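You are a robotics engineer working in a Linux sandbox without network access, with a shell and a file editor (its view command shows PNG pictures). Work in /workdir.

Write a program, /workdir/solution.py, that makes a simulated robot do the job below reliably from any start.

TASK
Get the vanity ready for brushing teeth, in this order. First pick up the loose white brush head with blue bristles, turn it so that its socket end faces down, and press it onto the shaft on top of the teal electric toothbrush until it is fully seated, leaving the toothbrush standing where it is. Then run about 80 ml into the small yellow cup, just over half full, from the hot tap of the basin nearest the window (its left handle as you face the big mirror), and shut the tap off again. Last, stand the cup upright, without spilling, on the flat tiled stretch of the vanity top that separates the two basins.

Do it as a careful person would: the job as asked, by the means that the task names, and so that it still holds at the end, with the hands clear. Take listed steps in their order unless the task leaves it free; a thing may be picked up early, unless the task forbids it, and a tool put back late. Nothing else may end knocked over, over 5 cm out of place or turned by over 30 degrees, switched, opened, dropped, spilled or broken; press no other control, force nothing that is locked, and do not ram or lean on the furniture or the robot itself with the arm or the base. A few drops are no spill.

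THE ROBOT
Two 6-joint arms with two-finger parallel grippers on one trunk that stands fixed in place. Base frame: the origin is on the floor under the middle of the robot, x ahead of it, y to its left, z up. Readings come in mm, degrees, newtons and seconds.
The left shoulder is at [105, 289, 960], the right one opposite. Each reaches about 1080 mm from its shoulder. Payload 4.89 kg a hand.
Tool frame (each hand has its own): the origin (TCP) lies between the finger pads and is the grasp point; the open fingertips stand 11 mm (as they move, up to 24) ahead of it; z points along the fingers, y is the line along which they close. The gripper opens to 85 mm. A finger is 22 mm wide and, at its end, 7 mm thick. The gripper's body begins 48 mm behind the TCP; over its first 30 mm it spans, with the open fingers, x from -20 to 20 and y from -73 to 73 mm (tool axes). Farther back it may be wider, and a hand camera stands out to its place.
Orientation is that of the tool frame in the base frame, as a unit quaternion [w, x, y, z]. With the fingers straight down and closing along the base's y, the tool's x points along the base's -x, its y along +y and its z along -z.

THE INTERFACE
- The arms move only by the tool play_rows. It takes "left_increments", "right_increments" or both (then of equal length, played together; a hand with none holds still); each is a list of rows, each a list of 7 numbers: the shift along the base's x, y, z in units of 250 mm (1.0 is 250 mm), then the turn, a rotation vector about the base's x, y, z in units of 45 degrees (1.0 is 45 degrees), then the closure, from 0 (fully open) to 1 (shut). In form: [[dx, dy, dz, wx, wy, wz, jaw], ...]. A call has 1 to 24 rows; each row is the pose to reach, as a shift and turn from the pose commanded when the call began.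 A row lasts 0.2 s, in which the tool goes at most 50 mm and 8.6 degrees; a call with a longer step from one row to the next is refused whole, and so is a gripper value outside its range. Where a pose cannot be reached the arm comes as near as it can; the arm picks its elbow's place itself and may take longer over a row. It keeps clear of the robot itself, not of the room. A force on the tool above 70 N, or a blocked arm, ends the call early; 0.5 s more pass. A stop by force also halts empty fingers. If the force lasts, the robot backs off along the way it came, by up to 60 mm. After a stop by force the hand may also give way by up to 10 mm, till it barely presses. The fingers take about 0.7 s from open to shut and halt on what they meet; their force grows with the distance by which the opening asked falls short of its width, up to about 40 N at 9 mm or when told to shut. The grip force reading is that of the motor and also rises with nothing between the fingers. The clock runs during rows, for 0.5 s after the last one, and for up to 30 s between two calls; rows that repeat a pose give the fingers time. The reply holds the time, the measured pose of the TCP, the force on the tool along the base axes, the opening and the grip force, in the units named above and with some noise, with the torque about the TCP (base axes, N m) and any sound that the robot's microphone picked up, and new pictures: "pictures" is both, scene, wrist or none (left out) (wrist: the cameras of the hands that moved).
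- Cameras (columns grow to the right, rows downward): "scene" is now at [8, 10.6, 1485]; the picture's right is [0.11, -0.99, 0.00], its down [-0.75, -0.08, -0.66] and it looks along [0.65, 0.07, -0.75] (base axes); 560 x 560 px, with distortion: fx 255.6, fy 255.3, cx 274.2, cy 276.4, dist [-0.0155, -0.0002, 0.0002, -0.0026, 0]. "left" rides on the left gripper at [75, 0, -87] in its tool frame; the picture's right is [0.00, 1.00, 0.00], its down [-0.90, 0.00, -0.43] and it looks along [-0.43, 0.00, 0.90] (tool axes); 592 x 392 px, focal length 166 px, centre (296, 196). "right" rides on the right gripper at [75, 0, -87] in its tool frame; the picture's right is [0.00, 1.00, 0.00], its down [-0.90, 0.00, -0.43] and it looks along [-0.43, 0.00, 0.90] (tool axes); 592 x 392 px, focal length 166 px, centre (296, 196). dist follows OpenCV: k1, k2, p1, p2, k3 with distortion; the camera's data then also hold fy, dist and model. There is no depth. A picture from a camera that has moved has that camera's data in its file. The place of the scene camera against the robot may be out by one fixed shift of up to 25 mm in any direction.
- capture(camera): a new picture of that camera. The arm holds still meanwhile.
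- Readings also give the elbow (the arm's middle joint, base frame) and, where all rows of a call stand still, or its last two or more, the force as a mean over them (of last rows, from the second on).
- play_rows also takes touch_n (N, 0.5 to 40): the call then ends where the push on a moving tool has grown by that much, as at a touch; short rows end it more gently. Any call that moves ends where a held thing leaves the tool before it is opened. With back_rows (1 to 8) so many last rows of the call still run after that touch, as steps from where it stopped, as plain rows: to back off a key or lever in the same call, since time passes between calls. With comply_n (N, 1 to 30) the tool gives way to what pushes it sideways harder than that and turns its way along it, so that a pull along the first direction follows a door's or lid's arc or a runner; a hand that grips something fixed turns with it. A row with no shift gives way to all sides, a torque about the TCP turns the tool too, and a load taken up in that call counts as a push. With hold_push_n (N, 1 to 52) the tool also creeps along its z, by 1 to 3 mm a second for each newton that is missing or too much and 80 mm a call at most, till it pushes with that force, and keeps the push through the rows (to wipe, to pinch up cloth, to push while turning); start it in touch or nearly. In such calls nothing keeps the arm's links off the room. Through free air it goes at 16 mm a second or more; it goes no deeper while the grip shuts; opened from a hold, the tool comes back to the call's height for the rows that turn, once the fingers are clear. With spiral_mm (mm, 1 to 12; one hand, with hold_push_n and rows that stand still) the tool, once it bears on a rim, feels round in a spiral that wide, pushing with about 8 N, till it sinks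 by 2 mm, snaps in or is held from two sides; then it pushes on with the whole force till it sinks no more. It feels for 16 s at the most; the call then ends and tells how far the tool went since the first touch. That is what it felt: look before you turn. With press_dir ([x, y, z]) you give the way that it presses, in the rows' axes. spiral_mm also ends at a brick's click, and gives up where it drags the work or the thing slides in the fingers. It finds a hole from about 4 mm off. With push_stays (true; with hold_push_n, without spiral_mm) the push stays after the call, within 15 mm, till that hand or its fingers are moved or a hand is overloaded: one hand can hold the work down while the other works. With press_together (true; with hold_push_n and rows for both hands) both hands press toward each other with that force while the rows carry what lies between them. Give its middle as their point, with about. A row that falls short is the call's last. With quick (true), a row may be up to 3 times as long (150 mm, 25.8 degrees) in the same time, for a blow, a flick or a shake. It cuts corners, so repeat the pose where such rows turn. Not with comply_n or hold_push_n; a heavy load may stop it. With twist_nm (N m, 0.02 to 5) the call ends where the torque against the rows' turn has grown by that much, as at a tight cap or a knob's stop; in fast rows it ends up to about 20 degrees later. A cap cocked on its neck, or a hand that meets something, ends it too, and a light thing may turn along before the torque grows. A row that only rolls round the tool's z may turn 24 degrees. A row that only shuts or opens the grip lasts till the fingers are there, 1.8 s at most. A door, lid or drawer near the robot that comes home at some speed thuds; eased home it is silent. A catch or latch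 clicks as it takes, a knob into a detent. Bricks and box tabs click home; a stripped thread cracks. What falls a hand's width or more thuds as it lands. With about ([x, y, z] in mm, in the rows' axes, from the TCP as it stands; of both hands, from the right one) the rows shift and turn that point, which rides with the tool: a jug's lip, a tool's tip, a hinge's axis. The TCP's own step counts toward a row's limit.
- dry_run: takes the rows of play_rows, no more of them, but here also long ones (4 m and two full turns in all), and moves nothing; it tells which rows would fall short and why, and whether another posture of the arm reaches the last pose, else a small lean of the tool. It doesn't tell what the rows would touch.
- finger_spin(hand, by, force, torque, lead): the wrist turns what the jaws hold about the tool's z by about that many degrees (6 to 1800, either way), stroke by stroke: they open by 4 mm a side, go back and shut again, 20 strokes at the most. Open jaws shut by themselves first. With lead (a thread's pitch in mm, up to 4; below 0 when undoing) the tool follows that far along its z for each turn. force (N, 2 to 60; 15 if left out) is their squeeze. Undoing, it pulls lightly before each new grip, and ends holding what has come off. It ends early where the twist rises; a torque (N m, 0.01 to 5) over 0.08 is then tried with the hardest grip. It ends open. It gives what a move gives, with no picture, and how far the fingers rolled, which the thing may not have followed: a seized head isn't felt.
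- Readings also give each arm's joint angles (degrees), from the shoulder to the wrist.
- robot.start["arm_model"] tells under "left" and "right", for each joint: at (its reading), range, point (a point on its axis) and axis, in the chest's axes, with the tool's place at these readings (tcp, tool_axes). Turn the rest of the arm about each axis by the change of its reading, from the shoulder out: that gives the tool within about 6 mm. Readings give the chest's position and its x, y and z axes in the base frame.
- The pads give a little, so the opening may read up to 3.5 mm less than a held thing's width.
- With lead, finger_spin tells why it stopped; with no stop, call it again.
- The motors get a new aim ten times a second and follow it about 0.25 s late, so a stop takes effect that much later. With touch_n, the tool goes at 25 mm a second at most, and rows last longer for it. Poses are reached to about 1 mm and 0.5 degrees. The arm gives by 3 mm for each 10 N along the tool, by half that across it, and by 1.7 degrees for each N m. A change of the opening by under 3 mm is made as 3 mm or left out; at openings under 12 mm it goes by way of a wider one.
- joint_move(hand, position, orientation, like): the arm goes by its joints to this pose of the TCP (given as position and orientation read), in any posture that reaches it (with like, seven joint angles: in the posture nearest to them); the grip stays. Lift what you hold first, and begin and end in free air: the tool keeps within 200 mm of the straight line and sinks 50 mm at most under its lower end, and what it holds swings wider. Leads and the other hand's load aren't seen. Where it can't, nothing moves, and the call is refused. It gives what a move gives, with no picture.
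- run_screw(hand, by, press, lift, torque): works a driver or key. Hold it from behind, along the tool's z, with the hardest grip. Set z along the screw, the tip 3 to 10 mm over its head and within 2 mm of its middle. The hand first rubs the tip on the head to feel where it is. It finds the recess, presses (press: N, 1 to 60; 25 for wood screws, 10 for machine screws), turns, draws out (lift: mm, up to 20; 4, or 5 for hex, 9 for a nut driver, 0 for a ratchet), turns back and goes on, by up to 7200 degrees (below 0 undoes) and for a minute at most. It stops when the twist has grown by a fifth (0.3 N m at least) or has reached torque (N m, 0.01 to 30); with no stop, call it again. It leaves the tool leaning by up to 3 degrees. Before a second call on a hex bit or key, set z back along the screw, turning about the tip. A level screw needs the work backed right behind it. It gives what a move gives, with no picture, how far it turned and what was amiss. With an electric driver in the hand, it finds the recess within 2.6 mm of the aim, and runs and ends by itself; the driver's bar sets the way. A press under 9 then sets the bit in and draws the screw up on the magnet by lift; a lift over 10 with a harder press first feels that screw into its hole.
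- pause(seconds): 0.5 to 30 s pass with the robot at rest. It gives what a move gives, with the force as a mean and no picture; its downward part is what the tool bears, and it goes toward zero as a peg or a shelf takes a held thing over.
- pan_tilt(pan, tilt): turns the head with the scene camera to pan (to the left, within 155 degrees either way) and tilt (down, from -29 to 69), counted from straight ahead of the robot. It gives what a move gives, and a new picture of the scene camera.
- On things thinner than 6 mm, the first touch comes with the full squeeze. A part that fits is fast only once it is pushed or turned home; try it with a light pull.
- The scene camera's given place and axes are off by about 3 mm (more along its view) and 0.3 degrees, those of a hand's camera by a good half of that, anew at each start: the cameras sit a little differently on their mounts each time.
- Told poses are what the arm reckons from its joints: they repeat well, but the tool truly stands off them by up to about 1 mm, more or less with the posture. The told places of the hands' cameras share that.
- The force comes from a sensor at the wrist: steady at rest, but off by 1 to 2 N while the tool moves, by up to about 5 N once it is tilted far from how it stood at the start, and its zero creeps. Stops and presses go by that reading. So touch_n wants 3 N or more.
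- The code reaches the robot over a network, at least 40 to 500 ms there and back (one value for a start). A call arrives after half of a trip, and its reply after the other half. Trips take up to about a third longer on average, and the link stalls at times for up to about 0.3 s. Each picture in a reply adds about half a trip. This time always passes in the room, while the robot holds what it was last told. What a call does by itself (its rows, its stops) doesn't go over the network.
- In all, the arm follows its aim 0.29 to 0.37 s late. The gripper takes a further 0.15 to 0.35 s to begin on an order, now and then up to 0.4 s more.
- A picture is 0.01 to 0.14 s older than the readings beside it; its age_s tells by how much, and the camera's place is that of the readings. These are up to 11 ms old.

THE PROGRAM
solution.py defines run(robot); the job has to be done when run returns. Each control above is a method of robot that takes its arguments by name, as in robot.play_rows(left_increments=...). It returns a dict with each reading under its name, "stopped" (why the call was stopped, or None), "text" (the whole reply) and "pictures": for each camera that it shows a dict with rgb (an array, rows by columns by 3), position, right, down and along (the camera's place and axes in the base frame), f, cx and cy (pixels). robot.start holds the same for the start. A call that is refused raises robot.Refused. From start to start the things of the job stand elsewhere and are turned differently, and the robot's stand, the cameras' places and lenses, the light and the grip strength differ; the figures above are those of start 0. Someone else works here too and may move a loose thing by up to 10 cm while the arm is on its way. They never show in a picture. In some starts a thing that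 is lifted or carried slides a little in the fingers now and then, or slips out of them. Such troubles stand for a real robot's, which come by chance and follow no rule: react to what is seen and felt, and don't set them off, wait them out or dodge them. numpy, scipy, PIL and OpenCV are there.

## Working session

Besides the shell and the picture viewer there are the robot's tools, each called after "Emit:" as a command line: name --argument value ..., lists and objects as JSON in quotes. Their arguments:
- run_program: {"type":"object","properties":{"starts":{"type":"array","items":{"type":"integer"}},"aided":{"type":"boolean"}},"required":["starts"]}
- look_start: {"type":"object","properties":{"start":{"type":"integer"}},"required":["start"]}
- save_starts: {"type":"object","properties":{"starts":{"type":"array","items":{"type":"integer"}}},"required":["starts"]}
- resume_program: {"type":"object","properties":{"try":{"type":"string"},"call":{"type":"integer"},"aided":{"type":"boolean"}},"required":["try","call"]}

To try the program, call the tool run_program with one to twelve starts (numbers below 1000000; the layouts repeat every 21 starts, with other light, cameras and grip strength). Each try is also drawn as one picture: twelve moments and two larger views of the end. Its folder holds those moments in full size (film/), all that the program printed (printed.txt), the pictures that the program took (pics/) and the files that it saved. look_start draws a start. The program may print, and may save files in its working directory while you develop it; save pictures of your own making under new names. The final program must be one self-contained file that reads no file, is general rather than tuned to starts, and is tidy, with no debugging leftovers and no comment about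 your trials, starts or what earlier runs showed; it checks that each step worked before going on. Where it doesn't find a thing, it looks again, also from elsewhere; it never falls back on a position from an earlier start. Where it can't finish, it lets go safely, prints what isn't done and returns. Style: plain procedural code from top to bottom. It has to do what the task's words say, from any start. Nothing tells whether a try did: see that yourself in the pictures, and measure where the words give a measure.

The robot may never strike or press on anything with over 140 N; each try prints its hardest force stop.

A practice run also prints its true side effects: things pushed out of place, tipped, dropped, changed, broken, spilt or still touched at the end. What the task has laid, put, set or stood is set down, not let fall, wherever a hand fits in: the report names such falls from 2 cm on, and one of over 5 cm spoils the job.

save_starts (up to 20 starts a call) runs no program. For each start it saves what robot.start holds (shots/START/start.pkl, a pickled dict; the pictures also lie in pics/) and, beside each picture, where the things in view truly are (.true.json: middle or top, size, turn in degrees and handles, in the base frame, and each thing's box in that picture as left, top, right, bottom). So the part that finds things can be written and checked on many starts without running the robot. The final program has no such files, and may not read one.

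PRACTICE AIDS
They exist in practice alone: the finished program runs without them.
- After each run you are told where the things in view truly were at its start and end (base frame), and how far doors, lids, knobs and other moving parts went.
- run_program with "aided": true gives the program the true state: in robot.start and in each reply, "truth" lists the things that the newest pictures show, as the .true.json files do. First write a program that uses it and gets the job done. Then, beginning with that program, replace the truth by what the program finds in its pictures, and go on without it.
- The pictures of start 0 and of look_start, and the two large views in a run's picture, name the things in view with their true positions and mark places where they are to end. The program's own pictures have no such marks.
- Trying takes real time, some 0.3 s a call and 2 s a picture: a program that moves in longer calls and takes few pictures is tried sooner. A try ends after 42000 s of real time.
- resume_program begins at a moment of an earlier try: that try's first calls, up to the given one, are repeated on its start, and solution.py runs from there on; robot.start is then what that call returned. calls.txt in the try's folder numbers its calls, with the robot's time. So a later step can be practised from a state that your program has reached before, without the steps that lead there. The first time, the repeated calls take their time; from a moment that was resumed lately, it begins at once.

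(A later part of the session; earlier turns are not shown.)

```bash
cd /workdir && cat src/a_base.py src/b_move.py
```

```text
"""Fit the brush head on the toothbrush, run 80 ml of hot water into the cup, stand the cup down.

Lengths are in mm, angles in degrees. A pose is [x, y, z, heading, pitch, roll] of a TCP in the
base frame: at zero angles the fingers point down, and pitch leans them toward the heading.
The cup's pose is that of a tool at the middle of its rim that points at its bottom.
The brush head's lie is [x, y, z] of its socket end, and its heading and slope toward the bristles.
The vanity's frame has its origin under the middle of the window-side basin, x toward the big
mirror and y toward the window.
"""
import contextlib
import heapq
import itertools

import cv2
import numpy as np
from scipy.optimize import minimize
from scipy.spatial.transform import Rotation

# The vanity, in its own frame.
TOP = 913.0
BASIN_RADII, BASIN_RIM = (218.0, 256.0), TOP + 12
BOWL_X, BOWL_RADII = -33.0, (128.0, 176.0, 148.0)
FRONT_X, MIRROR_X, WALL_Y = -272.0, 274.0, 373.0
STRETCH_Y = (-857.0, -297.0)
HOT_PIVOT, COLD_PIVOT, LEVER_Z = (174.0, 116.0), (174.0, -84.0), 970.0
TRICKLE = 10.0   # the lever's angle for a gentle stream
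SPOUT_Y, STREAM_X = 16.0, 34.0
SPOUT_PROFILE = ((50.0, 1001.0), (80.0, 1029.0), (113.0, 1042.0), (191.0, 1042.0))
HUNG_CLOTH = ((-235.0, -183.0, 75.0), (-150.0, -186.0, 60.0), (-85.0, -189.0, 48.0))   # x, y, radius

# The things: outlines as (height, radius).
BRUSH_OUTLINE = ((0.0, 15.0), (55.0, 15.0), (127.0, 13.0), (150.0, 8.2))
SHAFT_LENGTH = 16.0
SHAFT_TIP = TOP + BRUSH_OUTLINE[-1][0] + SHAFT_LENGTH
HEAD_LENGTH, HEAD_RADIUS, BRISTLES_AT = 70.0, 7.0, 65.0
HEAD_LEVEL = TOP + HEAD_RADIUS
SEATED_TOP = SHAFT_TIP - SHAFT_LENGTH + HEAD_LENGTH
CUP_OUTLINE = ((0.0, 22.0), (70.0, 33.0))
CUP_HEIGHT, CUP_WALL, CUP_BOTTOM = CUP_OUTLINE[-1][0], 1.5, 2.0
CUP_LYING = 81.0   # the tilt of its axis when it lies on its side
WANTED_ML = 80.0
CLOTH_HEIGHT, BOTTLE_HEIGHT = 70.0, 205.0

# The hands.
FULL_OPENING = 85.0
CAMERA_MOUNT = np.array([75.0, 0.0, -87.0])
UP = np.array([0.0, 0.0, 1.0])
CREEP = 1.2   # how fast the force sensor's zero may drift, as ml of water a second
CUP_SLANT = 25.0   # of the fingers to the cup's axis
# Holds on the lying head, as (distance from its socket end, turn of the hand, pitch, opening).
FITTING_HOLDS = tuple((42, 0, pitch, 32) for pitch in (-15, -20, -10, -26, -5))
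OTHER_HOLDS = tuple((distance, flip, pitch, 24) for pitch in (0, 20, -20, 35, -35, 48, -48)
                    for distance in (25, 10, 40) for flip in (0, 180))
MARGIN = 20.0
JOINT_LOW = (-165, -46, 0, 4, -64, -145, -165)   # within these angles an arm keeps off the trunk and itself
JOINT_HIGH = (165, 110, 0, 155, 270, 145, 165)

# Places in the base frame: the right hand's rest, and where the left hand first looks for the basin.
RIGHT_REST = (400.0, -380.0, 1270.0)
FIRST_LOOKS = ((650, 400, 1250), (600, 550, 1280), (560, 250, 1280))

# Places in the vanity's frame: viewpoints (with heading and pitch), and where the cup may stand.
STRETCH_LOOKS = (((-110, -390, 1250), 0, 5), ((60, -400, 1230), 0, 20), ((-20, -400, 1160), 0, 0),
                 ((-20, -330, 1220), -50, 20), ((-20, -520, 1220), 40, 20), ((-60, -600, 1250), 0, 10),
                 ((0, -150, 1240), 0, 15), ((-40, 100, 1240), 0, 10))
FAUCET_LOOKS = ((126, 53, 1160), (100, 90, 1160), (110, 0, 1180))
PARKING_PLACES = ((178, -232), (-154, 273))
GOAL_PLACES = tuple((x, y) for y in (-380, -440, -500) for x in (150, 90, 30, -30, -90))

state = {}   # the robot, its last reply and each hand's commanded pose and opening
world = {}   # where the vanity and the things were last seen


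class Trouble(Exception):
    """A step did not go as it should."""


# ---------------------------------------------------------------- geometry

def turn(axis, degrees):
    return cv2.Rodrigues(np.radians(degrees) * np.asarray(axis, float))[0]


def direction(heading):
    return turn(UP, heading)[:, 0]


def heading_of(vector):
    return np.degrees(np.arctan2(vector[1], vector[0]))


def wrapped(heading):
    return (heading + 180) % 360 - 180


def pose_at(position, heading=0.0, pitch=0.0, roll=0.0):
    return np.array([*position, heading, pitch, roll], float)


def tool_axes(pose):
    return turn(UP, pose[3]) @ turn([0, -1, 0], pose[4]) @ np.diag([-1.0, 1.0, -1.0]) @ turn(UP, pose[5])


def pose_placing(tool_point, place, heading, pitch, roll=0.0):
    """The pose that brings a point of the tool frame to a place."""
    pose = pose_at(place, heading, pitch, roll)
    return shifted(pose, -tool_axes(pose) @ tool_point)


def shifted(pose, shift):
    return pose + np.r_[shift, 0.0, 0.0, 0.0]


def backed_off(pose, distance):
    return shifted(pose, -distance * tool_axes(pose)[:, 2])


def at_height(pose, z):
    return shifted(pose, (z - pose[2]) * UP)


def from_vanity(points, frame=None):
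    x, y, yaw = world["vanity"] if frame is None else frame
    return np.asarray(points, float) @ turn(UP, yaw).T + [x, y, 0.0]


def to_vanity(points):
    x, y, yaw = world["vanity"]
    return (np.asarray(points, float) - [x, y, 0.0]) @ turn(UP, yaw)


def vanity_pose(position, heading=0.0, pitch=0.0, roll=0.0):
    return pose_at(from_vanity(position), heading + world["vanity"][2], pitch, roll)


def circle(radius, z, count=32):
    angles = np.linspace(0, 2 * np.pi, count, endpoint=False)
    return np.c_[radius * np.cos(angles), radius * np.sin(angles), np.full(count, z)]


def climb(score, start, steps):
    """The best point near start, and its score."""
    simplex = np.vstack([start, start + np.diag(np.asarray(steps, float))])
    found = minimize(lambda x: -score(x), start, method="Nelder-Mead",
                     options={"initial_simplex": simplex, "xatol": 0.05, "fatol": 1e-4})
    return found.x, -found.fun


# ---------------------------------------------------------------- moving

def measured(hand):
    reply = state["reply"]
    w, x, y, z = reply[hand + "_orientation"]
    return np.array(reply[hand + "_position"], float), Rotation.from_quat([x, y, z, w]).as_matrix()


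def begin(robot):
    state.clear()
    world.clear()
    state.update(robot=robot, reply=robot.start, load=None, load_name=None, head_on=False, seated=False,
                 tap_open=False, lever=None, lever_lag=0.0, trickle=TRICKLE, flow=None, filled=False)
    for hand in ("left", "right"):
        position, axes = measured(hand)
        heading = heading_of(axes[:, 1]) - 90
        pitch = np.degrees(np.arctan2(axes[:, 2] @ direction(heading), -axes[2, 2]))
        state[hand] = {"pose": pose_at(position, heading, pitch), "axes": axes,
                       "opening": FULL_OPENING, "camera_aside": 0.0}


def pose_of(hand):
    return state[hand]["pose"]


def width():
    return state["reply"]["left_gripper_width"]


def wait(seconds):
    state["reply"] = state["robot"].pause(seconds=seconds)


def between(start, goal, step=45.0, angle=8.0):
    change = goal - start
    count = int(np.ceil(max(np.linalg.norm(change[:3]) / step, np.abs(change[3:]).sum() / angle, 1)))
    return [start + change * k / count for k in range(1, count + 1)]


def play(hand, poses, opening=None, touch=None):
    """Goes through the poses, one a row. Tells whether a touch of so many newtons ended the move."""
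    arm = state[hand]
    if opening is not None:
        arm["opening"] = opening
    if not np.allclose(arm["axes"], tool_axes(arm["pose"]), atol=0.005):
        poses = [arm["pose"]] + poses
    for first in range(0, len(poses), 24):
        part = poses[first:first + 24]
        rows = [[*((pose - arm["pose"])[:3] / 250).tolist(),
                 *(Rotation.from_matrix(tool_axes(pose) @ arm["axes"].T).as_rotvec(degrees=True) / 45).tolist(),
                 1 - arm["opening"] / FULL_OPENING] for pose in part]
        guard = {} if touch is None else {"touch_n": touch}
        reply = state["reply"] = state["robot"].play_rows(**{hand + "_increments": rows}, **guard)
        position, axes = measured(hand)
        pose, stopped = part[-1], reply["stopped"]
        if not stopped and "out of reach" in reply["text"]:
            stopped = "the %s arm did not get where it should" % hand
        if stopped:
            log('stop', hand, stopped[:150], position, reply[hand + '_force'])  # DEBUG
            path = [point for a, b in zip([arm["pose"]] + part, part) for point in between(a, b, 0.25, 0.5)]
            pose = min(path, key=lambda p: np.linalg.norm(p[:3] - position) + 50 * np.abs(tool_axes(p) - axes).max())
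        touched = bool(stopped) and "as much as was asked" in stopped
        if stopped and not touched:
            arm.update(pose=np.r_[position, pose[3:]], axes=axes)
            raise Trouble(stopped)
        arm.update(pose=pose, axes=tool_axes(pose))
        if touched:
            return True
    return False


def move(hand, goal, step=45.0, opening=None, touch=None):
    """Goes straight to a pose near by."""
    start = pose_of(hand)
    goal = pose_at(goal[:3], start[3] + wrapped(goal[3] - start[3]), *goal[4:])
    return play(hand, between(start, goal, step), opening, touch)


def set_fingers(opening, hand="left"):
    play(hand, [pose_of(hand)] * 6, opening)


def steer(tool_point, place):
    """Brings a point of the left tool frame over a place, to a fraction of a millimetre."""
    for _ in range(10):
        position, axes = measured("left")
        miss = (place - position - axes @ tool_point) * [1, 1, 0]
        log('   steer', miss)  # DEBUG
        if np.linalg.norm(miss) < 0.4:
            return
        move("left", shifted(pose_of("left"), 0.8 * miss))


# ---------------------------------------------------------------- keeping clear

def arm_frames(hand, angles):
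    """The TCP, the tool's axes and each joint's point and axis at these joint angles."""
    start = state["robot"].start
    model = start["arm_model"][hand]
    rotation, shift = np.array(start["chest axes"], float).T, np.array(start["chest position"], float)
    points, axes = [], []
    for point, axis, at, angle in zip(np.array(model["point"]), np.array(model["axis"]), model["at"], angles):
        points.append(rotation @ point + shift)
        axes.append(rotation @ axis)
        rotation = rotation @ turn(axis, angle - at)
        shift = points[-1] - rotation @ point
    return (rotation @ model["tcp"] + shift, rotation @ np.transpose(model["tool_axes"]),
            np.array(points), np.array(axes))


def solve_arm(hand, pose, angles):
    """The joint angles near the given ones that reach a pose, or None."""
    free, wanted = np.greater(JOINT_HIGH, JOINT_LOW), tool_axes(pose)
    low, high = np.minimum(JOINT_LOW, angles), np.maximum(JOINT_HIGH, angles)
    angles = np.array(angles, float)
    for _ in range(25):
        tcp, tool, points, axes = arm_frames(hand, angles)
        error = np.r_[pose[:3] - tcp, 300 * Rotation.from_matrix(wanted @ tool.T).as_rotvec()]
        if np.linalg.norm(error) < 1:
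            return angles
        jacobian = np.c_[np.cross(axes, tcp - points), 300 * axes][free]
        change = np.degrees(np.linalg.solve(jacobian @ jacobian.T + 25 * np.eye(len(jacobian)), jacobian @ error))
        angles[free] += change * min(1, 15 / np.abs(change).max())
        angles = np.clip(angles, low, high)
    return None


def arm_balls(hand, angles, opening, load=None):
    """Balls (x, y, z, radius) that enclose the fingers with their load, and those of hand and forearm."""
    tcp, tool, points, _ = arm_frames(hand, angles)
    share = opening / FULL_OPENING
    tip, knuckle = 24 - 13 * share ** 2.5, 43 + 11 * share
    finger = np.array([[0, opening / 2 + 4, tip - 9, 11], [0, opening / 2 + 8, tip - 28, 14]])
    link = np.array([[0, knuckle * (0.6 + 0.35 * share), -35, 20], [0, knuckle, -60, 20], [0, knuckle - 4, -85, 22]])
    fingers = np.vstack([finger, finger * [1, -1, 1, 1]] + ([] if load is None else [load]))
    body = np.vstack([link, link * [1, -1, 1, 1], [
        [0, 0, -68, 28], [0, 0, -105, 40], [0, 0, -140, 42], [0, 0, -185, 45], [0, 0, -242, 58],
        [-36, 0, -98, 24], [80, 0, -96, 27], [45, 0, -105, 20]]])
    fingers, body = (np.c_[tcp + balls[:, :3] @ tool.T, balls[:, 3]] for balls in (fingers, body))
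    forearm = np.vstack([np.linspace(points[3], points[4], 6), points[5]])
    return fingers, np.vstack([body, np.c_[forearm, np.full(len(forearm), 60.0)]])


def obstacles(ignore=None):
    """What stands on the vanity, as upright columns (x, y, radius, top). The cloths and the rim count as "low"."""
    xs, zs = np.array(SPOUT_PROFILE).T
    fixed = [[x, SPOUT_Y, 27, np.interp(x + 20, xs, zs)] for x in range(72, 200, 25)]
    fixed += [[HOT_PIVOT[0], HOT_PIVOT[1] + y, 28, LEVER_Z + 2] for y in (0, 25, 50)]
    fixed += [[COLD_PIVOT[0], COLD_PIVOT[1] - y, 28, LEVER_Z + 2] for y in (0, 25, 50)]
    if state["tap_open"]:
        fixed.append([STREAM_X, SPOUT_Y, 4, zs[0]])
    clutter = world.get("clutter", np.zeros((0, 4)))
    if ignore == "low":
        clutter = clutter[clutter[:, 3] > TOP + CLOTH_HEIGHT]
    else:
        fixed += [[x * (BASIN_RADII[0] - 25), y * (BASIN_RADII[1] - 25), 25, BASIN_RIM] for x, y, _ in circle(1, 0, 48)]
        fixed += [[*patch, TOP + 32] for patch in HUNG_CLOTH]
    fixed = np.array(fixed, float)
    columns = [np.c_[from_vanity(fixed[:, :3])[:, :2], fixed[:, 2:]], clutter]
    if "brush" in world and ignore != "brush":
        top = SEATED_TOP + 8 if state["head_on"] and state["load_name"] != "head" else SHAFT_TIP
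        columns.append([[*world["brush"][:2], BRUSH_OUTLINE[0][1], top]])
    if "cup" in world and "cup" not in (ignore, state["load_name"]):
        x, y, z, _, pitch, _ = backed_off(world["cup"], -CUP_HEIGHT / 2)
        columns.append([[x, y, CUP_OUTLINE[-1][1] + 12 * abs(np.sin(np.radians(pitch))), z + CUP_HEIGHT / 2]])
    return np.vstack(columns)


def over_ground(points):
    """How far points lie clear of the top, the basin's rim and its bowl."""
    x, y, z = to_vanity(points).T
    level = np.where(np.hypot(x / BASIN_RADII[0], y / BASIN_RADII[1]) < 1, BASIN_RIM, TOP)
    spread = np.hypot((x - BOWL_X) / BOWL_RADII[0], y / BOWL_RADII[1])
    inside = BOWL_RADII[0] * (1 - np.hypot(spread, (level - z).clip(0) / BOWL_RADII[2]))
    return np.where(spread < 1, np.hypot(inside.clip(0), (z - level).clip(0)) + inside.clip(None, 0), z - level)


def other_arm(hand, pose=None):
    """The balls of the other arm, as it stands or at a pose; None where it can't reach that."""
    other = "right" if hand == "left" else "left"
    angles = state["reply"][other + "_joint angles"] if pose is None else reach(other, pose)
    return None if angles is None else np.vstack(arm_balls(other, angles, state[other]["opening"]))


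def reach(hand, pose):
    """The joint angles that an arm would have at a pose, or None."""
    angles = np.array(state["reply"][hand + "_joint angles"], float)
    angles[-1] = np.clip(angles[-1] + pose[3] - pose_of(hand)[3], JOINT_LOW[-1], JOINT_HIGH[-1])
    return solve_arm(hand, pose, angles)


def arm_gap(fingers, body, columns, other, hover):
    """The least gap round an arm's balls. Fingers and load have room enough at hover over the ground."""
    balls = np.vstack([fingers, body])
    aside = np.linalg.norm(balls[:, None, :2] - columns[:, :2], axis=2) - columns[:, 2]
    above = balls[:, None, 2] - columns[:, 3]
    to_columns = np.hypot(aside.clip(0), above.clip(0)) + np.maximum(aside, above).clip(None, 0)
    to_other = np.linalg.norm(balls[:, None, :3] - other[:, :3], axis=2) - other[:, 3]
    x, y, _ = to_vanity(balls[:, :3]).T
    to_ground = over_ground(balls[:, :3]) - balls[:, 3]
    to_ground[:len(fingers)] = MARGIN + 2 * (to_ground[:len(fingers)] - hover)
    return min(to_ground.min(), (np.c_[to_columns, to_other, MIRROR_X - x, WALL_Y - y].min(1) - balls[:, 3]).min())


def clearance(hand, poses, opening, load=None, ignore=None, other_pose=None):
    """The least gap between the arm and anything else over these poses; -inf where it can't reach."""
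    columns, other, angles, least = obstacles(ignore), other_arm(hand, other_pose), None, np.inf
    for pose in poses:
        angles = reach(hand, pose) if angles is None else solve_arm(hand, pose, angles)
        if angles is None or other is None:
            return -np.inf
        least = min(least, arm_gap(*arm_balls(hand, angles, opening, load), columns, other, -5.0))
    return least


def roomiest(options, gap_of, enough=MARGIN):
    """The first option that leaves enough room, else the one that leaves the most; None if none fits."""
    best, best_gap = None, -3.0
    for option in options:
        gap = gap_of(option)
        if gap > best_gap + 1:
            best, best_gap = option, gap
        if gap >= enough:
            break
    log('   room', round(best_gap, 1))  # DEBUG
    return best


def find_way(hand, goal, opening, load):
    """The corners of a short way to a pose that keeps clear of everything, and low with a load."""
    start, columns, other = pose_of(hand), obstacles(), other_arm(hand)
    ends = [min(clearance(hand, [pose], opening, load), MARGIN) for pose in (start, goal)]
    if load is None and clearance(hand, between(start, goal, 20), opening) >= min(ends) - 1 > MARGIN / 2:
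        return [start, goal]
    low = min(start[2], goal[2])
    line = [at_height(pose, low) for pose in [start] + between(start, goal, 20)]
    side, rise = 20 * direction(heading_of(goal - start) + 90), 12.0 if load is not None else 24.0
    first, last = (0, 0, round((start[2] - low) / rise)), (len(line) - 1, 0, round((goal[2] - low) / rise))
    queue, ways = [(0.0, 0.0, first, None, tuple(state["reply"][hand + "_joint angles"]))], {}
    while queue and len(ways) < 6000:
        _, cost, node, before, angles = heapq.heappop(queue)
        if node in ways:
            continue
        pose = shifted(line[node[0]], node[1] * side + node[2] * rise * UP)
        ways[node] = ways.get(before, []) + [pose]
        if node == last:
            log('   way', len(ways), len(ways[node]), round(cost), np.round(ends), max(p[2] for p in ways[node]).round())  # DEBUG
            return [start] + ways[node][1:-1] + [goal]
        angles = solve_arm(hand, pose, angles)
        if angles is None:
            continue
        away = np.linalg.norm(np.subtract([first, last], node) * [20, 20, rise], axis=1)
        lack = min(MARGIN, *(ends + away / 4)) - arm_gap(*arm_balls(hand, angles, opening, load), columns, other, 12.0)
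        if lack > 12 and before is not None:
            continue
        cost += 10 * np.clip(lack, 0, 12) + (0 if load is None else 0.1 * min(node[2] * rise, 60))
        for step in itertools.product((0, 1), (-1, 0, 1), (-1, 0, 1)):
            ahead = tuple(np.add(node, step).tolist())
            if ahead not in ways and ahead[0] <= last[0] and abs(ahead[1]) <= 12 and 0 <= ahead[2] * rise <= 1360 - low:
                length, rest = np.linalg.norm(np.array([step, np.subtract(last, ahead)]) * [20, 20, rise], axis=1)
                heapq.heappush(queue, (cost + length + 1.3 * rest, cost + length, ahead, node, tuple(angles)))
    raise Trouble("there is no way for the %s arm" % hand)


def travel(hand, goal, opening=None):
    """Goes to a pose, round or over whatever is in the way."""
    load = state["load"] if hand == "left" else None
    corners = find_way(hand, goal, max(state[hand]["opening"], opening or 0), load)
    play(hand, [pose for a, b in zip(corners, corners[1:]) for pose in between(a, b)], opening)
```

```bash
cd /workdir && cat src/c_vision.py
```

```text
# ---------------------------------------------------------------- pictures

def prepared(picture):
    """A picture with its colour cast taken out, its log brightness and its camera."""
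    rgb = np.asarray(picture["rgb"], np.float32)
    grey = (rgb.min(2) > 0.7 * rgb.max(2)) & (rgb.min(2) > 40) & (rgb.max(2) < 250)
    if grey.sum() > 1000:
        cast = rgb[grey].mean(0)
        rgb = rgb * (cast.mean() / cast)
    return {"rgb": rgb, "light": np.log(rgb.mean(2) + 10), "f": picture["f"],
            "centre": np.array([picture["cx"], picture["cy"]], float),
            "position": np.array(picture["position"], float),
            "axes": np.array([picture["right"], picture["down"], picture["along"]], float)}


def project(view, points):
    local = (points - view["position"]) @ view["axes"].T
    return view["centre"] + view["f"] * local[..., :2] / np.maximum(local[..., 2:], 1.0)


def onto_level(view, pixel, z):
    ray = np.r_[(pixel - view["centre"]) / view["f"], 1.0] @ view["axes"]
    return view["position"] + ray * (z - view["position"][2]) / min(ray[2], -0.05)


def sample(view, image, points):
    """The image's values where these points of the room appear; NaN outside the picture."""
    pixels = project(view, points).astype(np.float32).reshape(-1, points.shape[-2], 2)
    values = cv2.remap(np.asarray(image, np.float32), pixels, None, cv2.INTER_LINEAR,
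                       borderMode=cv2.BORDER_CONSTANT, borderValue=(np.nan,) * 3)
    return values.reshape(points.shape[:-1] + image.shape[2:])


def contrast(view, bright, dark):
    """How far each point of one set is brighter than its partner, from -1 to 1."""
    step = sample(view, view["light"], bright) - sample(view, view["light"], dark)
    return np.nan_to_num(np.tanh(step / 0.2))


def grown(seeds, mask, least):
    """The patches of a mask that hold or touch so many seed pixels."""
    count, labels = cv2.connectedComponents(np.uint8(mask | seeds))
    return (np.bincount(labels[seeds], minlength=count) >= least)[labels]


def colour_mask(view, name):
    rgb = cv2.GaussianBlur(view["rgb"], (0, 0), 0.6)
    hue, saturation, value = cv2.split(cv2.cvtColor(rgb, cv2.COLOR_RGB2HSV))
    low, high, least = {"orange": (10, 36, 0.3), "yellow": (37, 64, 0.42),
                        "teal": (140, 203, 0.28), "blue": (210, 250, 0.28)}[name]
    chroma = saturation * value
    mask = (hue > low) & (hue < high) & (saturation > least) & (chroma > 7)
    if name == "blue":   # grey things look faintly blue in daylight
        return grown(mask & (chroma > 14), mask, 1)
    if name == "yellow":   # the cup's inside is dark brown where it is shaded
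        shade = (hue > 8) & (hue < high) & (saturation > 0.8) & (chroma > 7) & (value < 45)
        return grown(cv2.morphologyEx(np.uint8(mask), cv2.MORPH_CLOSE, np.ones((7, 7))) > 0, shade, 30)
    return mask


def blobs(mask, least_area):
    """The convex outline of each patch in the mask, largest first."""
    count, labels, stats, _ = cv2.connectedComponentsWithStats(mask.astype(np.uint8))
    corners = np.array([[-0.4, 0], [0.4, 0], [0, -0.4], [0, 0.4]])
    outlines = []
    for label in 1 + np.argsort(-stats[1:, cv2.CC_STAT_AREA])[:12]:
        if stats[label, cv2.CC_STAT_AREA] >= least_area:
            pixels = np.argwhere(labels == label)[:, None, ::-1] + corners
            outlines.append(cv2.convexHull(pixels.reshape(-1, 2).astype(np.float32))[:, 0])
    return outlines


def middle_of(outline):
    moments = cv2.moments(outline)
    return np.array([moments["m10"], moments["m01"]]) / moments["m00"]


def overlap(view, outline, points):
    """Intersection over union of an outline in the picture and the silhouette of some points."""
    silhouette = cv2.convexHull(project(view, points).astype(np.float32))
    shared = cv2.intersectConvexConvex(outline, silhouette)[0]
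    return shared / (cv2.contourArea(outline) + cv2.contourArea(silhouette) - shared)


def solid(outline):
    return np.vstack([circle(radius, height) for height, radius in outline])


# ---------------------------------------------------------------- finding the vanity

def basin_edges(gap):
    """Points just inside and just outside the basin's outline and the top's front edge."""
    ring = circle(1.0, 0.0, 90)
    front = np.array([[FRONT_X, y, 0.0] for y in np.linspace(-450, 330, 30)])
    return [np.vstack([ring * [BASIN_RADII[0] + side, BASIN_RADII[1] + side, 0], front - [side, 0, 0]])
            + (TOP + 2) * UP for side in (-gap, gap)]


def lever_edges(pivot, angle, gap):
    """Points just outside and just inside a lever's plate, which reaches along +y at no angle."""
    sides = []
    for side in (gap, -gap):
        rim = [[x * (18 + side), y, 0] for x in (-1, 1) for y in np.linspace(18, 62, 10)]
        rim += [[18 + side, y, 0] for y in np.linspace(-12, 12, 6)]
        rim += [[x, 65 + side, 0] for x in np.linspace(-14, 14, 8)]
        sides.append(np.array(rim) @ turn(UP, angle).T + [*pivot, LEVER_Z])
    return sides


def faucet_edges(gap):
    """Points just outside and just inside the spout and the shut levers."""
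    xs, zs = np.array(SPOUT_PROFILE).T
    hot, cold = lever_edges(HOT_PIVOT, 0, gap), lever_edges(COLD_PIVOT, 0, gap)
    sides = []
    for k, side in enumerate((gap, -gap)):
        spout = [[x, SPOUT_Y + y * (22 + side), np.interp(x, xs, zs)]
                 for y in (-1, 1) for x in np.linspace(90, 185, 12)]
        sides.append(np.vstack([spout, hot[k], cold[k] * [1, -1, 1] + [0, 2 * COLD_PIVOT[1], 0]]))
    return sides


def edge_score(view, edges, frame):
    return contrast(view, *(from_vanity(side, frame) for side in edges)).mean()


def see_vanity(view):
    """The vanity's frame (x, y, yaw) from the basin's outline, or None."""
    under = onto_level(view, view["centre"], TOP)
    grid = np.mgrid[-240:241:6, -360:361:6, 0:1].reshape(3, -1).T + under * [1, 1, 0]
    tries = []
    for yaw in range(-12, 13, 3):
        bright, dark = (grid[:, None] + side @ turn(UP, yaw).T for side in basin_edges(5.0))
        place = grid[contrast(view, bright, dark).mean(1).argmax()]
        tries.append(climb(lambda frame: edge_score(view, basin_edges(3.5), frame),
                           np.r_[place[:2], yaw], (3, 3, 1)))
    frame, score = max(tries, key=lambda found: found[1])
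    log('vanity', frame.round(1), round(score, 2), sorted(round(s, 2) for f, s in tries if np.abs(f - frame)[:2].max() > 15)[-1:])  # DEBUG
    return frame if score > 0.3 else None


def see_faucet(view):
    """The vanity's frame, set right by the spout and the levers, or None."""
    edges, yaw = faucet_edges(2.0), world["vanity"][2]
    places = world["vanity"][:2] + np.mgrid[-12:13:3, -12:13:3].reshape(2, -1).T

    def score(place):
        return edge_score(view, edges, (*place, yaw))

    place, best = climb(score, max(places, key=score), (2, 2))
    log('faucet', place.round(1), round(best, 2))  # DEBUG
    return np.r_[place, yaw] if best > 0.3 else None


def see_lever(view):
    """How far the hot lever stands open, or None."""
    angles = np.arange(-6.0, 60.0, 0.5)
    scores = [edge_score(view, lever_edges(HOT_PIVOT, angle, 1.5), world["vanity"]) for angle in angles]
    log('lever', angles[np.argmax(scores)], round(max(scores), 2))  # DEBUG
    return angles[np.argmax(scores)] if max(scores) > 0.25 else None


def see_clutter(views):
    """Columns (x, y, radius, top) that enclose the wide, low cloth and the slim, tall bottle on the stretch."""
    grid = np.mgrid[FRONT_X + 30:MIRROR_X - 20:16, STRETCH_Y[0] - 48:STRETCH_Y[1]:16, TOP:TOP + CLOTH_HEIGHT:14]
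    points = from_vanity(grid.reshape(3, -1, grid.shape[-1]).transpose(1, 2, 0))
    sightings, free = np.zeros(len(points)), np.zeros(points.shape[:2], bool)
    for view in views:
        orange = colour_mask(view, "orange").astype(np.uint8)
        for blob in blobs(colour_mask(view, "yellow"), 40):
            cv2.fillConvexPoly(orange, blob.round().astype(np.int32), 0)
        orange = cv2.dilate(cv2.erode(orange, np.ones((5, 5))), np.ones((7, 7))) > 0
        bare = ~orange & ~colour_mask(view, "teal") & ~colour_mask(view, "yellow") & (view["rgb"].max(2) > 60)
        sightings += sample(view, orange, points)[:, 0] > 0.5
        free |= sample(view, bare, points) > 0.5
    heights = 14.0 * np.cumprod(~free, axis=1).sum(1) * (sightings > 1)
    _, patches, stats, _ = cv2.connectedComponentsWithStats(np.uint8(heights > 0).reshape(grid.shape[1:3]))
    cells = stats[patches.ravel(), cv2.CC_STAT_AREA]
    log('clutter', stats[1:, 4])  # DEBUG
    bottle = (cells > 7) & (cells < 40)
    columns = np.c_[points[:, 0, :2], np.where(bottle, 20, 12), TOP + np.where(bottle, BOTTLE_HEIGHT, heights)]
    return columns[heights > 0]


# ---------------------------------------------------------------- finding the things

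def on_vanity(place):
    x, y, _ = to_vanity(place)
    return FRONT_X < x < MIRROR_X and STRETCH_Y[0] < y < WALL_Y


def see_standing(view, colour, outline):
    """Where the foot of a round thing stands upright on the top, or None."""
    points = solid(outline)
    for blob in blobs(colour_mask(view, colour), 40)[:4]:
        start = onto_level(view, middle_of(blob), TOP + outline[-1][0] * 0.55)
        place, score = climb(lambda xy: overlap(view, blob, points + [*xy, TOP]), start[:2], (5, 5))
        if score > .5: log('  ', colour, place.round(1), round(score, 2))  # DEBUG
        if score > 0.8 and on_vanity([*place, TOP]):
            return np.r_[place, TOP]
    return None


def see_brush(view):
    return see_standing(view, "teal", BRUSH_OUTLINE)


def see_standing_cup(view):
    foot = see_standing(view, "yellow", CUP_OUTLINE)
    return None if foot is None else pose_at(foot + CUP_HEIGHT * UP)


def cup_points(cup):
    return cup[:3] + (CUP_HEIGHT * UP - solid(CUP_OUTLINE)) @ tool_axes(cup).T


def cup_outline(view, cup):
    """The yellow outline where the cup should appear, or None."""
    shares = [(overlap(view, blob, cup_points(cup)), blob) for blob in blobs(colour_mask(view, "yellow"), 40)]
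    share, outline = max(shares, key=lambda found: found[0], default=(0.0, None))
    return outline if share > 0.05 else None


def fit_cup(sights, middle):
    """The cup's pose, standing or fallen, that best fits some pairs of view and outline, and how well."""
    def pose(values):
        return backed_off(pose_at(values[:3], *wrapped(values[3:])), CUP_HEIGHT / 2)

    def score(values):
        points = cup_points(pose(values))
        return np.mean([overlap(view, outline, points) for view, outline in sights])

    fits = [climb(score, np.r_[middle, heading, pitch], (10, 10, 10, 30, 30))
            for heading in (-135, -45, 45, 135) for pitch in (20, 85, 160)]
    values, fit = max(fits, key=lambda found: found[1])
    log('   cup fit', len(sights), pose(values), round(fit, 3), sorted(round(f, 3) for v, f in fits if tool_axes(pose(v))[:, 2] @ tool_axes(pose(values))[:, 2] < .8)[-1:])  # DEBUG
    return pose(values), fit


def see_cup(view):
    """The cup's rough pose, standing or fallen, or None."""
    for blob in blobs(colour_mask(view, "yellow"), 40)[:4]:
        middle = onto_level(view, middle_of(blob), TOP + 20)
        if on_vanity(middle):
            cup, fit = fit_cup([(view, blob)], middle)
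            if fit > 0.85 and on_vanity(cup[:3]) and abs(cup[2] - TOP) < 170:
                return cup
    return None


def see_cup_again(view, cup):
    """The cup's pose set right by a level shift, or None if it doesn't look as it did."""
    outline, points = cup_outline(view, cup), cup_points(cup)
    if outline is None:
        return None
    shift, fit = climb(lambda xy: overlap(view, outline, points + [*xy, 0]), np.zeros(2), (5, 5))
    log('   cup again', shift, round(fit, 2))  # DEBUG
    return shifted(cup, [*shift, 0]) if fit > (0.85 if cup[4] == 0 else 0.78) else None


def head_axis(lie):
    return np.cos(np.radians(lie[4])) * direction(lie[3]) + np.sin(np.radians(lie[4])) * UP


def head_edges(view, lie):
    """Points just inside and just outside the head's outline: 14 on either side, and 6 at its end."""
    axis = head_axis(lie)
    across = np.cross(axis, lie[:3] - view["position"])
    across /= np.linalg.norm(across)
    tube, end = np.linspace(3, 55, 14)[:, None] * axis, np.linspace(-4, 4, 6)[:, None] * across
    return [lie[:3] + np.vstack([tube - radius * across, tube + radius * across, end + (HEAD_RADIUS - radius) * axis])
            for radius in (HEAD_RADIUS - 2, HEAD_RADIUS + 2)]


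def head_score(view, lie):
    one, other, end = map(np.mean, np.split(contrast(view, *head_edges(view, lie)), (14, 28)))
    return (one + other + min(one, other) + end) / 4


def lies_round(bristles, slopes, asides):
    """The lies that the head may have with its bristles at a place."""
    lies = [np.r_[bristles, heading, slope] for heading in range(-180, 180, 4) for slope in slopes]
    return [lie - np.r_[BRISTLES_AT * head_axis(lie) + aside * direction(lie[3] + 90), 0, 0]
            for lie in lies for aside in asides]


def blue_spots(view):
    """The pixels that may show the bristles."""
    return [middle_of(blob) for blob in blobs(colour_mask(view, "blue"), 3) if cv2.contourArea(blob) < 400]


def see_head(view, z=HEAD_LEVEL, slope=0.0):
    """The head's lie if it has this height and slope, or None."""
    def score(values):
        return head_score(view, np.insert(values, (2, 3), (z, slope)))

    best, best_score = None, 0.65
    for pixel in blue_spots(view):
        bristles = onto_level(view, pixel, z + BRISTLES_AT * np.sin(np.radians(slope)))
        if not on_vanity(bristles):
            continue
        start = max((lie[[0, 1, 3]] for lie in lies_round(bristles, [slope], range(-9, 10, 3))), key=score)
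        values, fit = climb(score, start, (2, 2, 2))
        lie = np.insert(values, (2, 3), (z, slope))
        along, aside = (bristles - lie[:3]) @ np.c_[head_axis(lie), direction(lie[3] + 90)]
        tube = sample(view, view["light"], head_edges(view, lie)[0])
        white = np.median(tube) - np.median(view["light"][:int(view["centre"][1])])
        log('head', lie.round(1), round(fit, 2), round(along), round(aside), round(white, 2))  # DEBUG
        if fit > best_score and white > -0.15 and abs(along - BRISTLES_AT) < 8 and abs(aside) < 14:
            best, best_score = lie, fit
    return best


def see_bristles(views, least):
    """The place on the vanity at which the most pictures show a blue spot; None if fewer than so many do."""
    spots = [(view, np.array(pixels)) for view in views if (pixels := blue_spots(view))]
    places = [onto_level(view, pixel, z) for view, pixels in spots for pixel in pixels
              for z in np.arange(BASIN_RIM - BOWL_RADII[2], TOP + CLOTH_HEIGHT + 20, 2)]
    places = np.array([place for place in places if on_vanity(place)])
    if len(places) == 0:
        return None
    misses = [np.linalg.norm(project(view, places)[:, None] - pixels, axis=2).min(1) for view, pixels in spots]
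    votes = np.exp(-(np.array(misses) / 5) ** 2).sum(0)
    log('   bristles', places[votes.argmax()], votes.max().round(2), len(views))  # DEBUG
    return places[votes.argmax()] if votes.max() > least - 0.7 else None


def fit_lie(views, bristles):
    """The head's lie, on the flat top or not, that best fits some pictures, and how well."""
    def score(lie):
        return np.mean([head_score(view, lie) for view in views])

    starts = sorted(lies_round(bristles, range(-48, 49, 8), (-9, 0, 9)), key=score)[-5:]
    lie, fit = max((climb(score, start, (3, 3, 4, 3, 5)) for start in starts), key=lambda found: found[1])
    log('   lie', lie, round(fit, 2), (bristles - lie[:3]) @ head_axis(lie))  # DEBUG
    if abs(lie[2] + HEAD_LENGTH / 2 * head_axis(lie)[2] - HEAD_LEVEL) < 6 and abs(lie[4]) < 7:
        lie[[2, 4]] = HEAD_LEVEL, 0.0
    return lie, fit


# ---------------------------------------------------------------- measuring

def edge_shifts(view, points, outward, slack, sign, teal=True):
    """For each point, how far outward a teal or black thing ends (sign 1) or begins (-1); NaN if nowhere."""
    steps = np.arange(-slack - 4, slack + 4, 0.1)
    strip = sample(view, cv2.GaussianBlur(view["rgb"], (0, 0), 0.6),
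                   points[:, None] + steps[:, None] * outward[..., None, :])
    red, green, blue = cv2.split(cv2.GaussianBlur(np.nan_to_num(strip), (21, 1), 3))
    slope = sign * np.gradient(red, steps, axis=1)
    colour = (green + blue) / 2 - red if teal else -red
    change = sign * (np.roll(colour, 25, axis=1) - np.roll(colour, -25, axis=1))
    strength = slope.clip(0) * change.clip(0) * (np.abs(steps) < slack)
    near = np.abs(steps - steps[strength.argmax(1), None]) < 2.5
    weight = (slope - (slope * near).max(1, keepdims=True) / 2).clip(0) * near + 1e-9
    return np.where(strength.max(1) > 50, weight @ steps / weight.sum(1), np.nan)


def side_shifts(view, axis, radii, across, slack, sign, teal=True):
    """How far the two edges of a round thing lie along across from where its axis would put them."""
    sides = np.repeat([-1, 1], len(axis))
    outward = np.outer(sides, across)
    points = np.tile(axis, (2, 1)) + np.tile(radii, 2)[:, None] * outward
    return (sides * edge_shifts(view, points, outward, slack, sign, teal)).reshape(2, -1)


def agreed(values, spread):
    """The mean of the largest group of like values, or None if that is under a third of them."""
    alike = np.abs(values[:, None] - values) < spread
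    group = alike[alike.sum(1).argmax()]
    return values[group].mean() if group.mean() > 1 / 3 else None


def sight_line(view, place):
    """Level unit vectors from the camera toward a place and across that."""
    along = direction(heading_of(place - view["position"]))
    return along, np.cross(along, UP)


def fingers_aside(view, hand):
    """How far along the tool's y the middle between the open fingers seems to lie, or None."""
    position, axes = measured(hand)
    axis = position + np.linspace([-11, 0, -20], [-11, 0, 6], 27) @ axes.T
    shifts = side_shifts(view, axis, np.full(len(axis), FULL_OPENING / 2), axes[:, 1], 6, -1, teal=False)
    return agreed(np.mean(shifts, axis=0), 0.5)


def brush_aside(view, foot, heights):
    """How far across the line of sight the toothbrush's axis lies from where it was thought, or None."""
    radii = np.interp(heights, *np.transpose(BRUSH_OUTLINE))
    shifts = side_shifts(view, foot + np.outer(heights, UP), radii, sight_line(view, foot)[1], 22, 1)
    log('   brush edges', np.nanmedian(shifts, axis=1), np.nanstd(np.mean(shifts, axis=0)).round(2), np.isnan(np.mean(shifts, axis=0)).sum())  # DEBUG
    return agreed(np.mean(shifts, axis=0), 0.5)


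def head_before_brush(view, socket):
    """The held head against the teal body: (shift across the view, lean, shift up or None), or None."""
    along, across = sight_line(view, socket)
    heights = np.arange(3.0, 21.0)
    shifts = side_shifts(view, socket + np.outer(heights, UP), np.full(len(heights), HEAD_RADIUS), across, 14, -1)
    lines = np.mgrid[-0.5:0.51:0.02, -14:14.1:0.25].reshape(2, -1).T
    misses = np.nan_to_num(shifts - (lines[:, :1] * heights + lines[:, 1:])[:, None], nan=99.0)
    on_line = np.abs(misses[np.exp(-misses ** 2 / 1.3).sum((1, 2)).argmax()]) < 1.2
    log('   head edges', on_line.sum(1), [np.median(s[g]).round(2) for s, g in zip(shifts, on_line) if g.any()])  # DEBUG
    if on_line.sum(1).max() < 0.7 * len(heights):
        return None
    sides, rows = np.nonzero(on_line & (on_line.sum(1, keepdims=True) > 5))
    slope, *asides = np.linalg.lstsq(np.c_[heights[rows], sides[:, None] == np.unique(sides)],
                                     shifts[sides, rows], rcond=None)[0]
    aside = np.mean(asides)
    rim = socket - HEAD_RADIUS * along + np.outer(aside + np.linspace(-2.5, 2.5, 7), across)
    end = agreed(edge_shifts(view, rim, -UP, 14, -1), 1.5)
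    return aside, np.degrees(np.arctan(slope)), None if end is None else -end


def cup_in_hand(view):
    """The place of the held cup's foot and its axes, which lean if it has slid in the fingers."""
    outlines = blobs(colour_mask(view, "yellow"), 1500)
    if not outlines:
        raise Trouble("the cup is not in the hand")
    points = solid(CUP_OUTLINE) - CUP_HEIGHT * UP

    def score(values):
        lean = np.r_[values[3:], 0.0]
        return overlap(view, outlines[0], values[:3] + points @ turn(lean, 1).T) - np.linalg.norm(lean) / 500

    values = np.r_[measured("left")[0], 0.0, 0.0]
    for _ in range(3):
        values, fit = climb(score, values, (4, 4, 4, 8, 8))
    log('   cup in hand', values[:3] - measured("left")[0], values[3:], round(fit, 3))  # DEBUG
    if fit < 0.85 or np.linalg.norm(values[3:]) > 28:
        raise Trouble("the cup does not hang upright in the hand")
    axes = turn([*values[3:], 0.0], 1)
    return values[:3] - CUP_HEIGHT * axes[:, 2], axes


def water_in_cup(view):
    """The millilitres in the held cup, by the water line on its far wall; None while that is out of sight."""
    foot, axes = cup_in_hand(view)
    camera = (view["position"] - foot) @ axes
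    away = heading_of(-camera)
    heights, radii = np.transpose(CUP_OUTLINE)
    levels = np.arange(15.0, CUP_HEIGHT - 2, 0.25)
    inner = np.interp(levels, heights, radii) - CUP_WALL
    far_side = np.array([direction(away + angle) for angle in np.linspace(-24, 24, 17)])
    wall = inner[:, None, None] * far_side + levels[:, None, None] * UP
    at_rim = wall + (CUP_HEIGHT - wall[..., 2:]) / (camera[2] - wall[..., 2:]) * (camera - wall)
    shown = np.linalg.norm(at_rim[..., :2], axis=2) < radii[-1] - CUP_WALL - 3
    saturation = sample(view, cv2.cvtColor(view["rgb"] + 4, cv2.COLOR_RGB2HSV)[..., 1], foot + wall @ axes.T)
    rows = np.flatnonzero(shown.sum(1) >= 5)
    yellow = np.array([np.median(saturation[row, shown[row]]) for row in rows])
    log('   wall', levels[rows][0], (100 * yellow[:64:4]).astype(int))  # DEBUG
    wet = yellow[:56].argmin()
    if yellow[wet] > 0.5:
        return None
    line = wet + np.cumsum(min(0.58, (yellow[wet] + 0.72) / 2) - yellow[wet:]).argmax()
    level = wall[rows[line], len(far_side) // 2] @ axes[2] / axes[2, 2]
    low, high = np.interp([CUP_BOTTOM, level], heights, radii) - CUP_WALL
    log('   level', level)  # DEBUG
    return np.pi / 3000 * (level - CUP_BOTTOM) * (low * low + low * high + high * high)
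```

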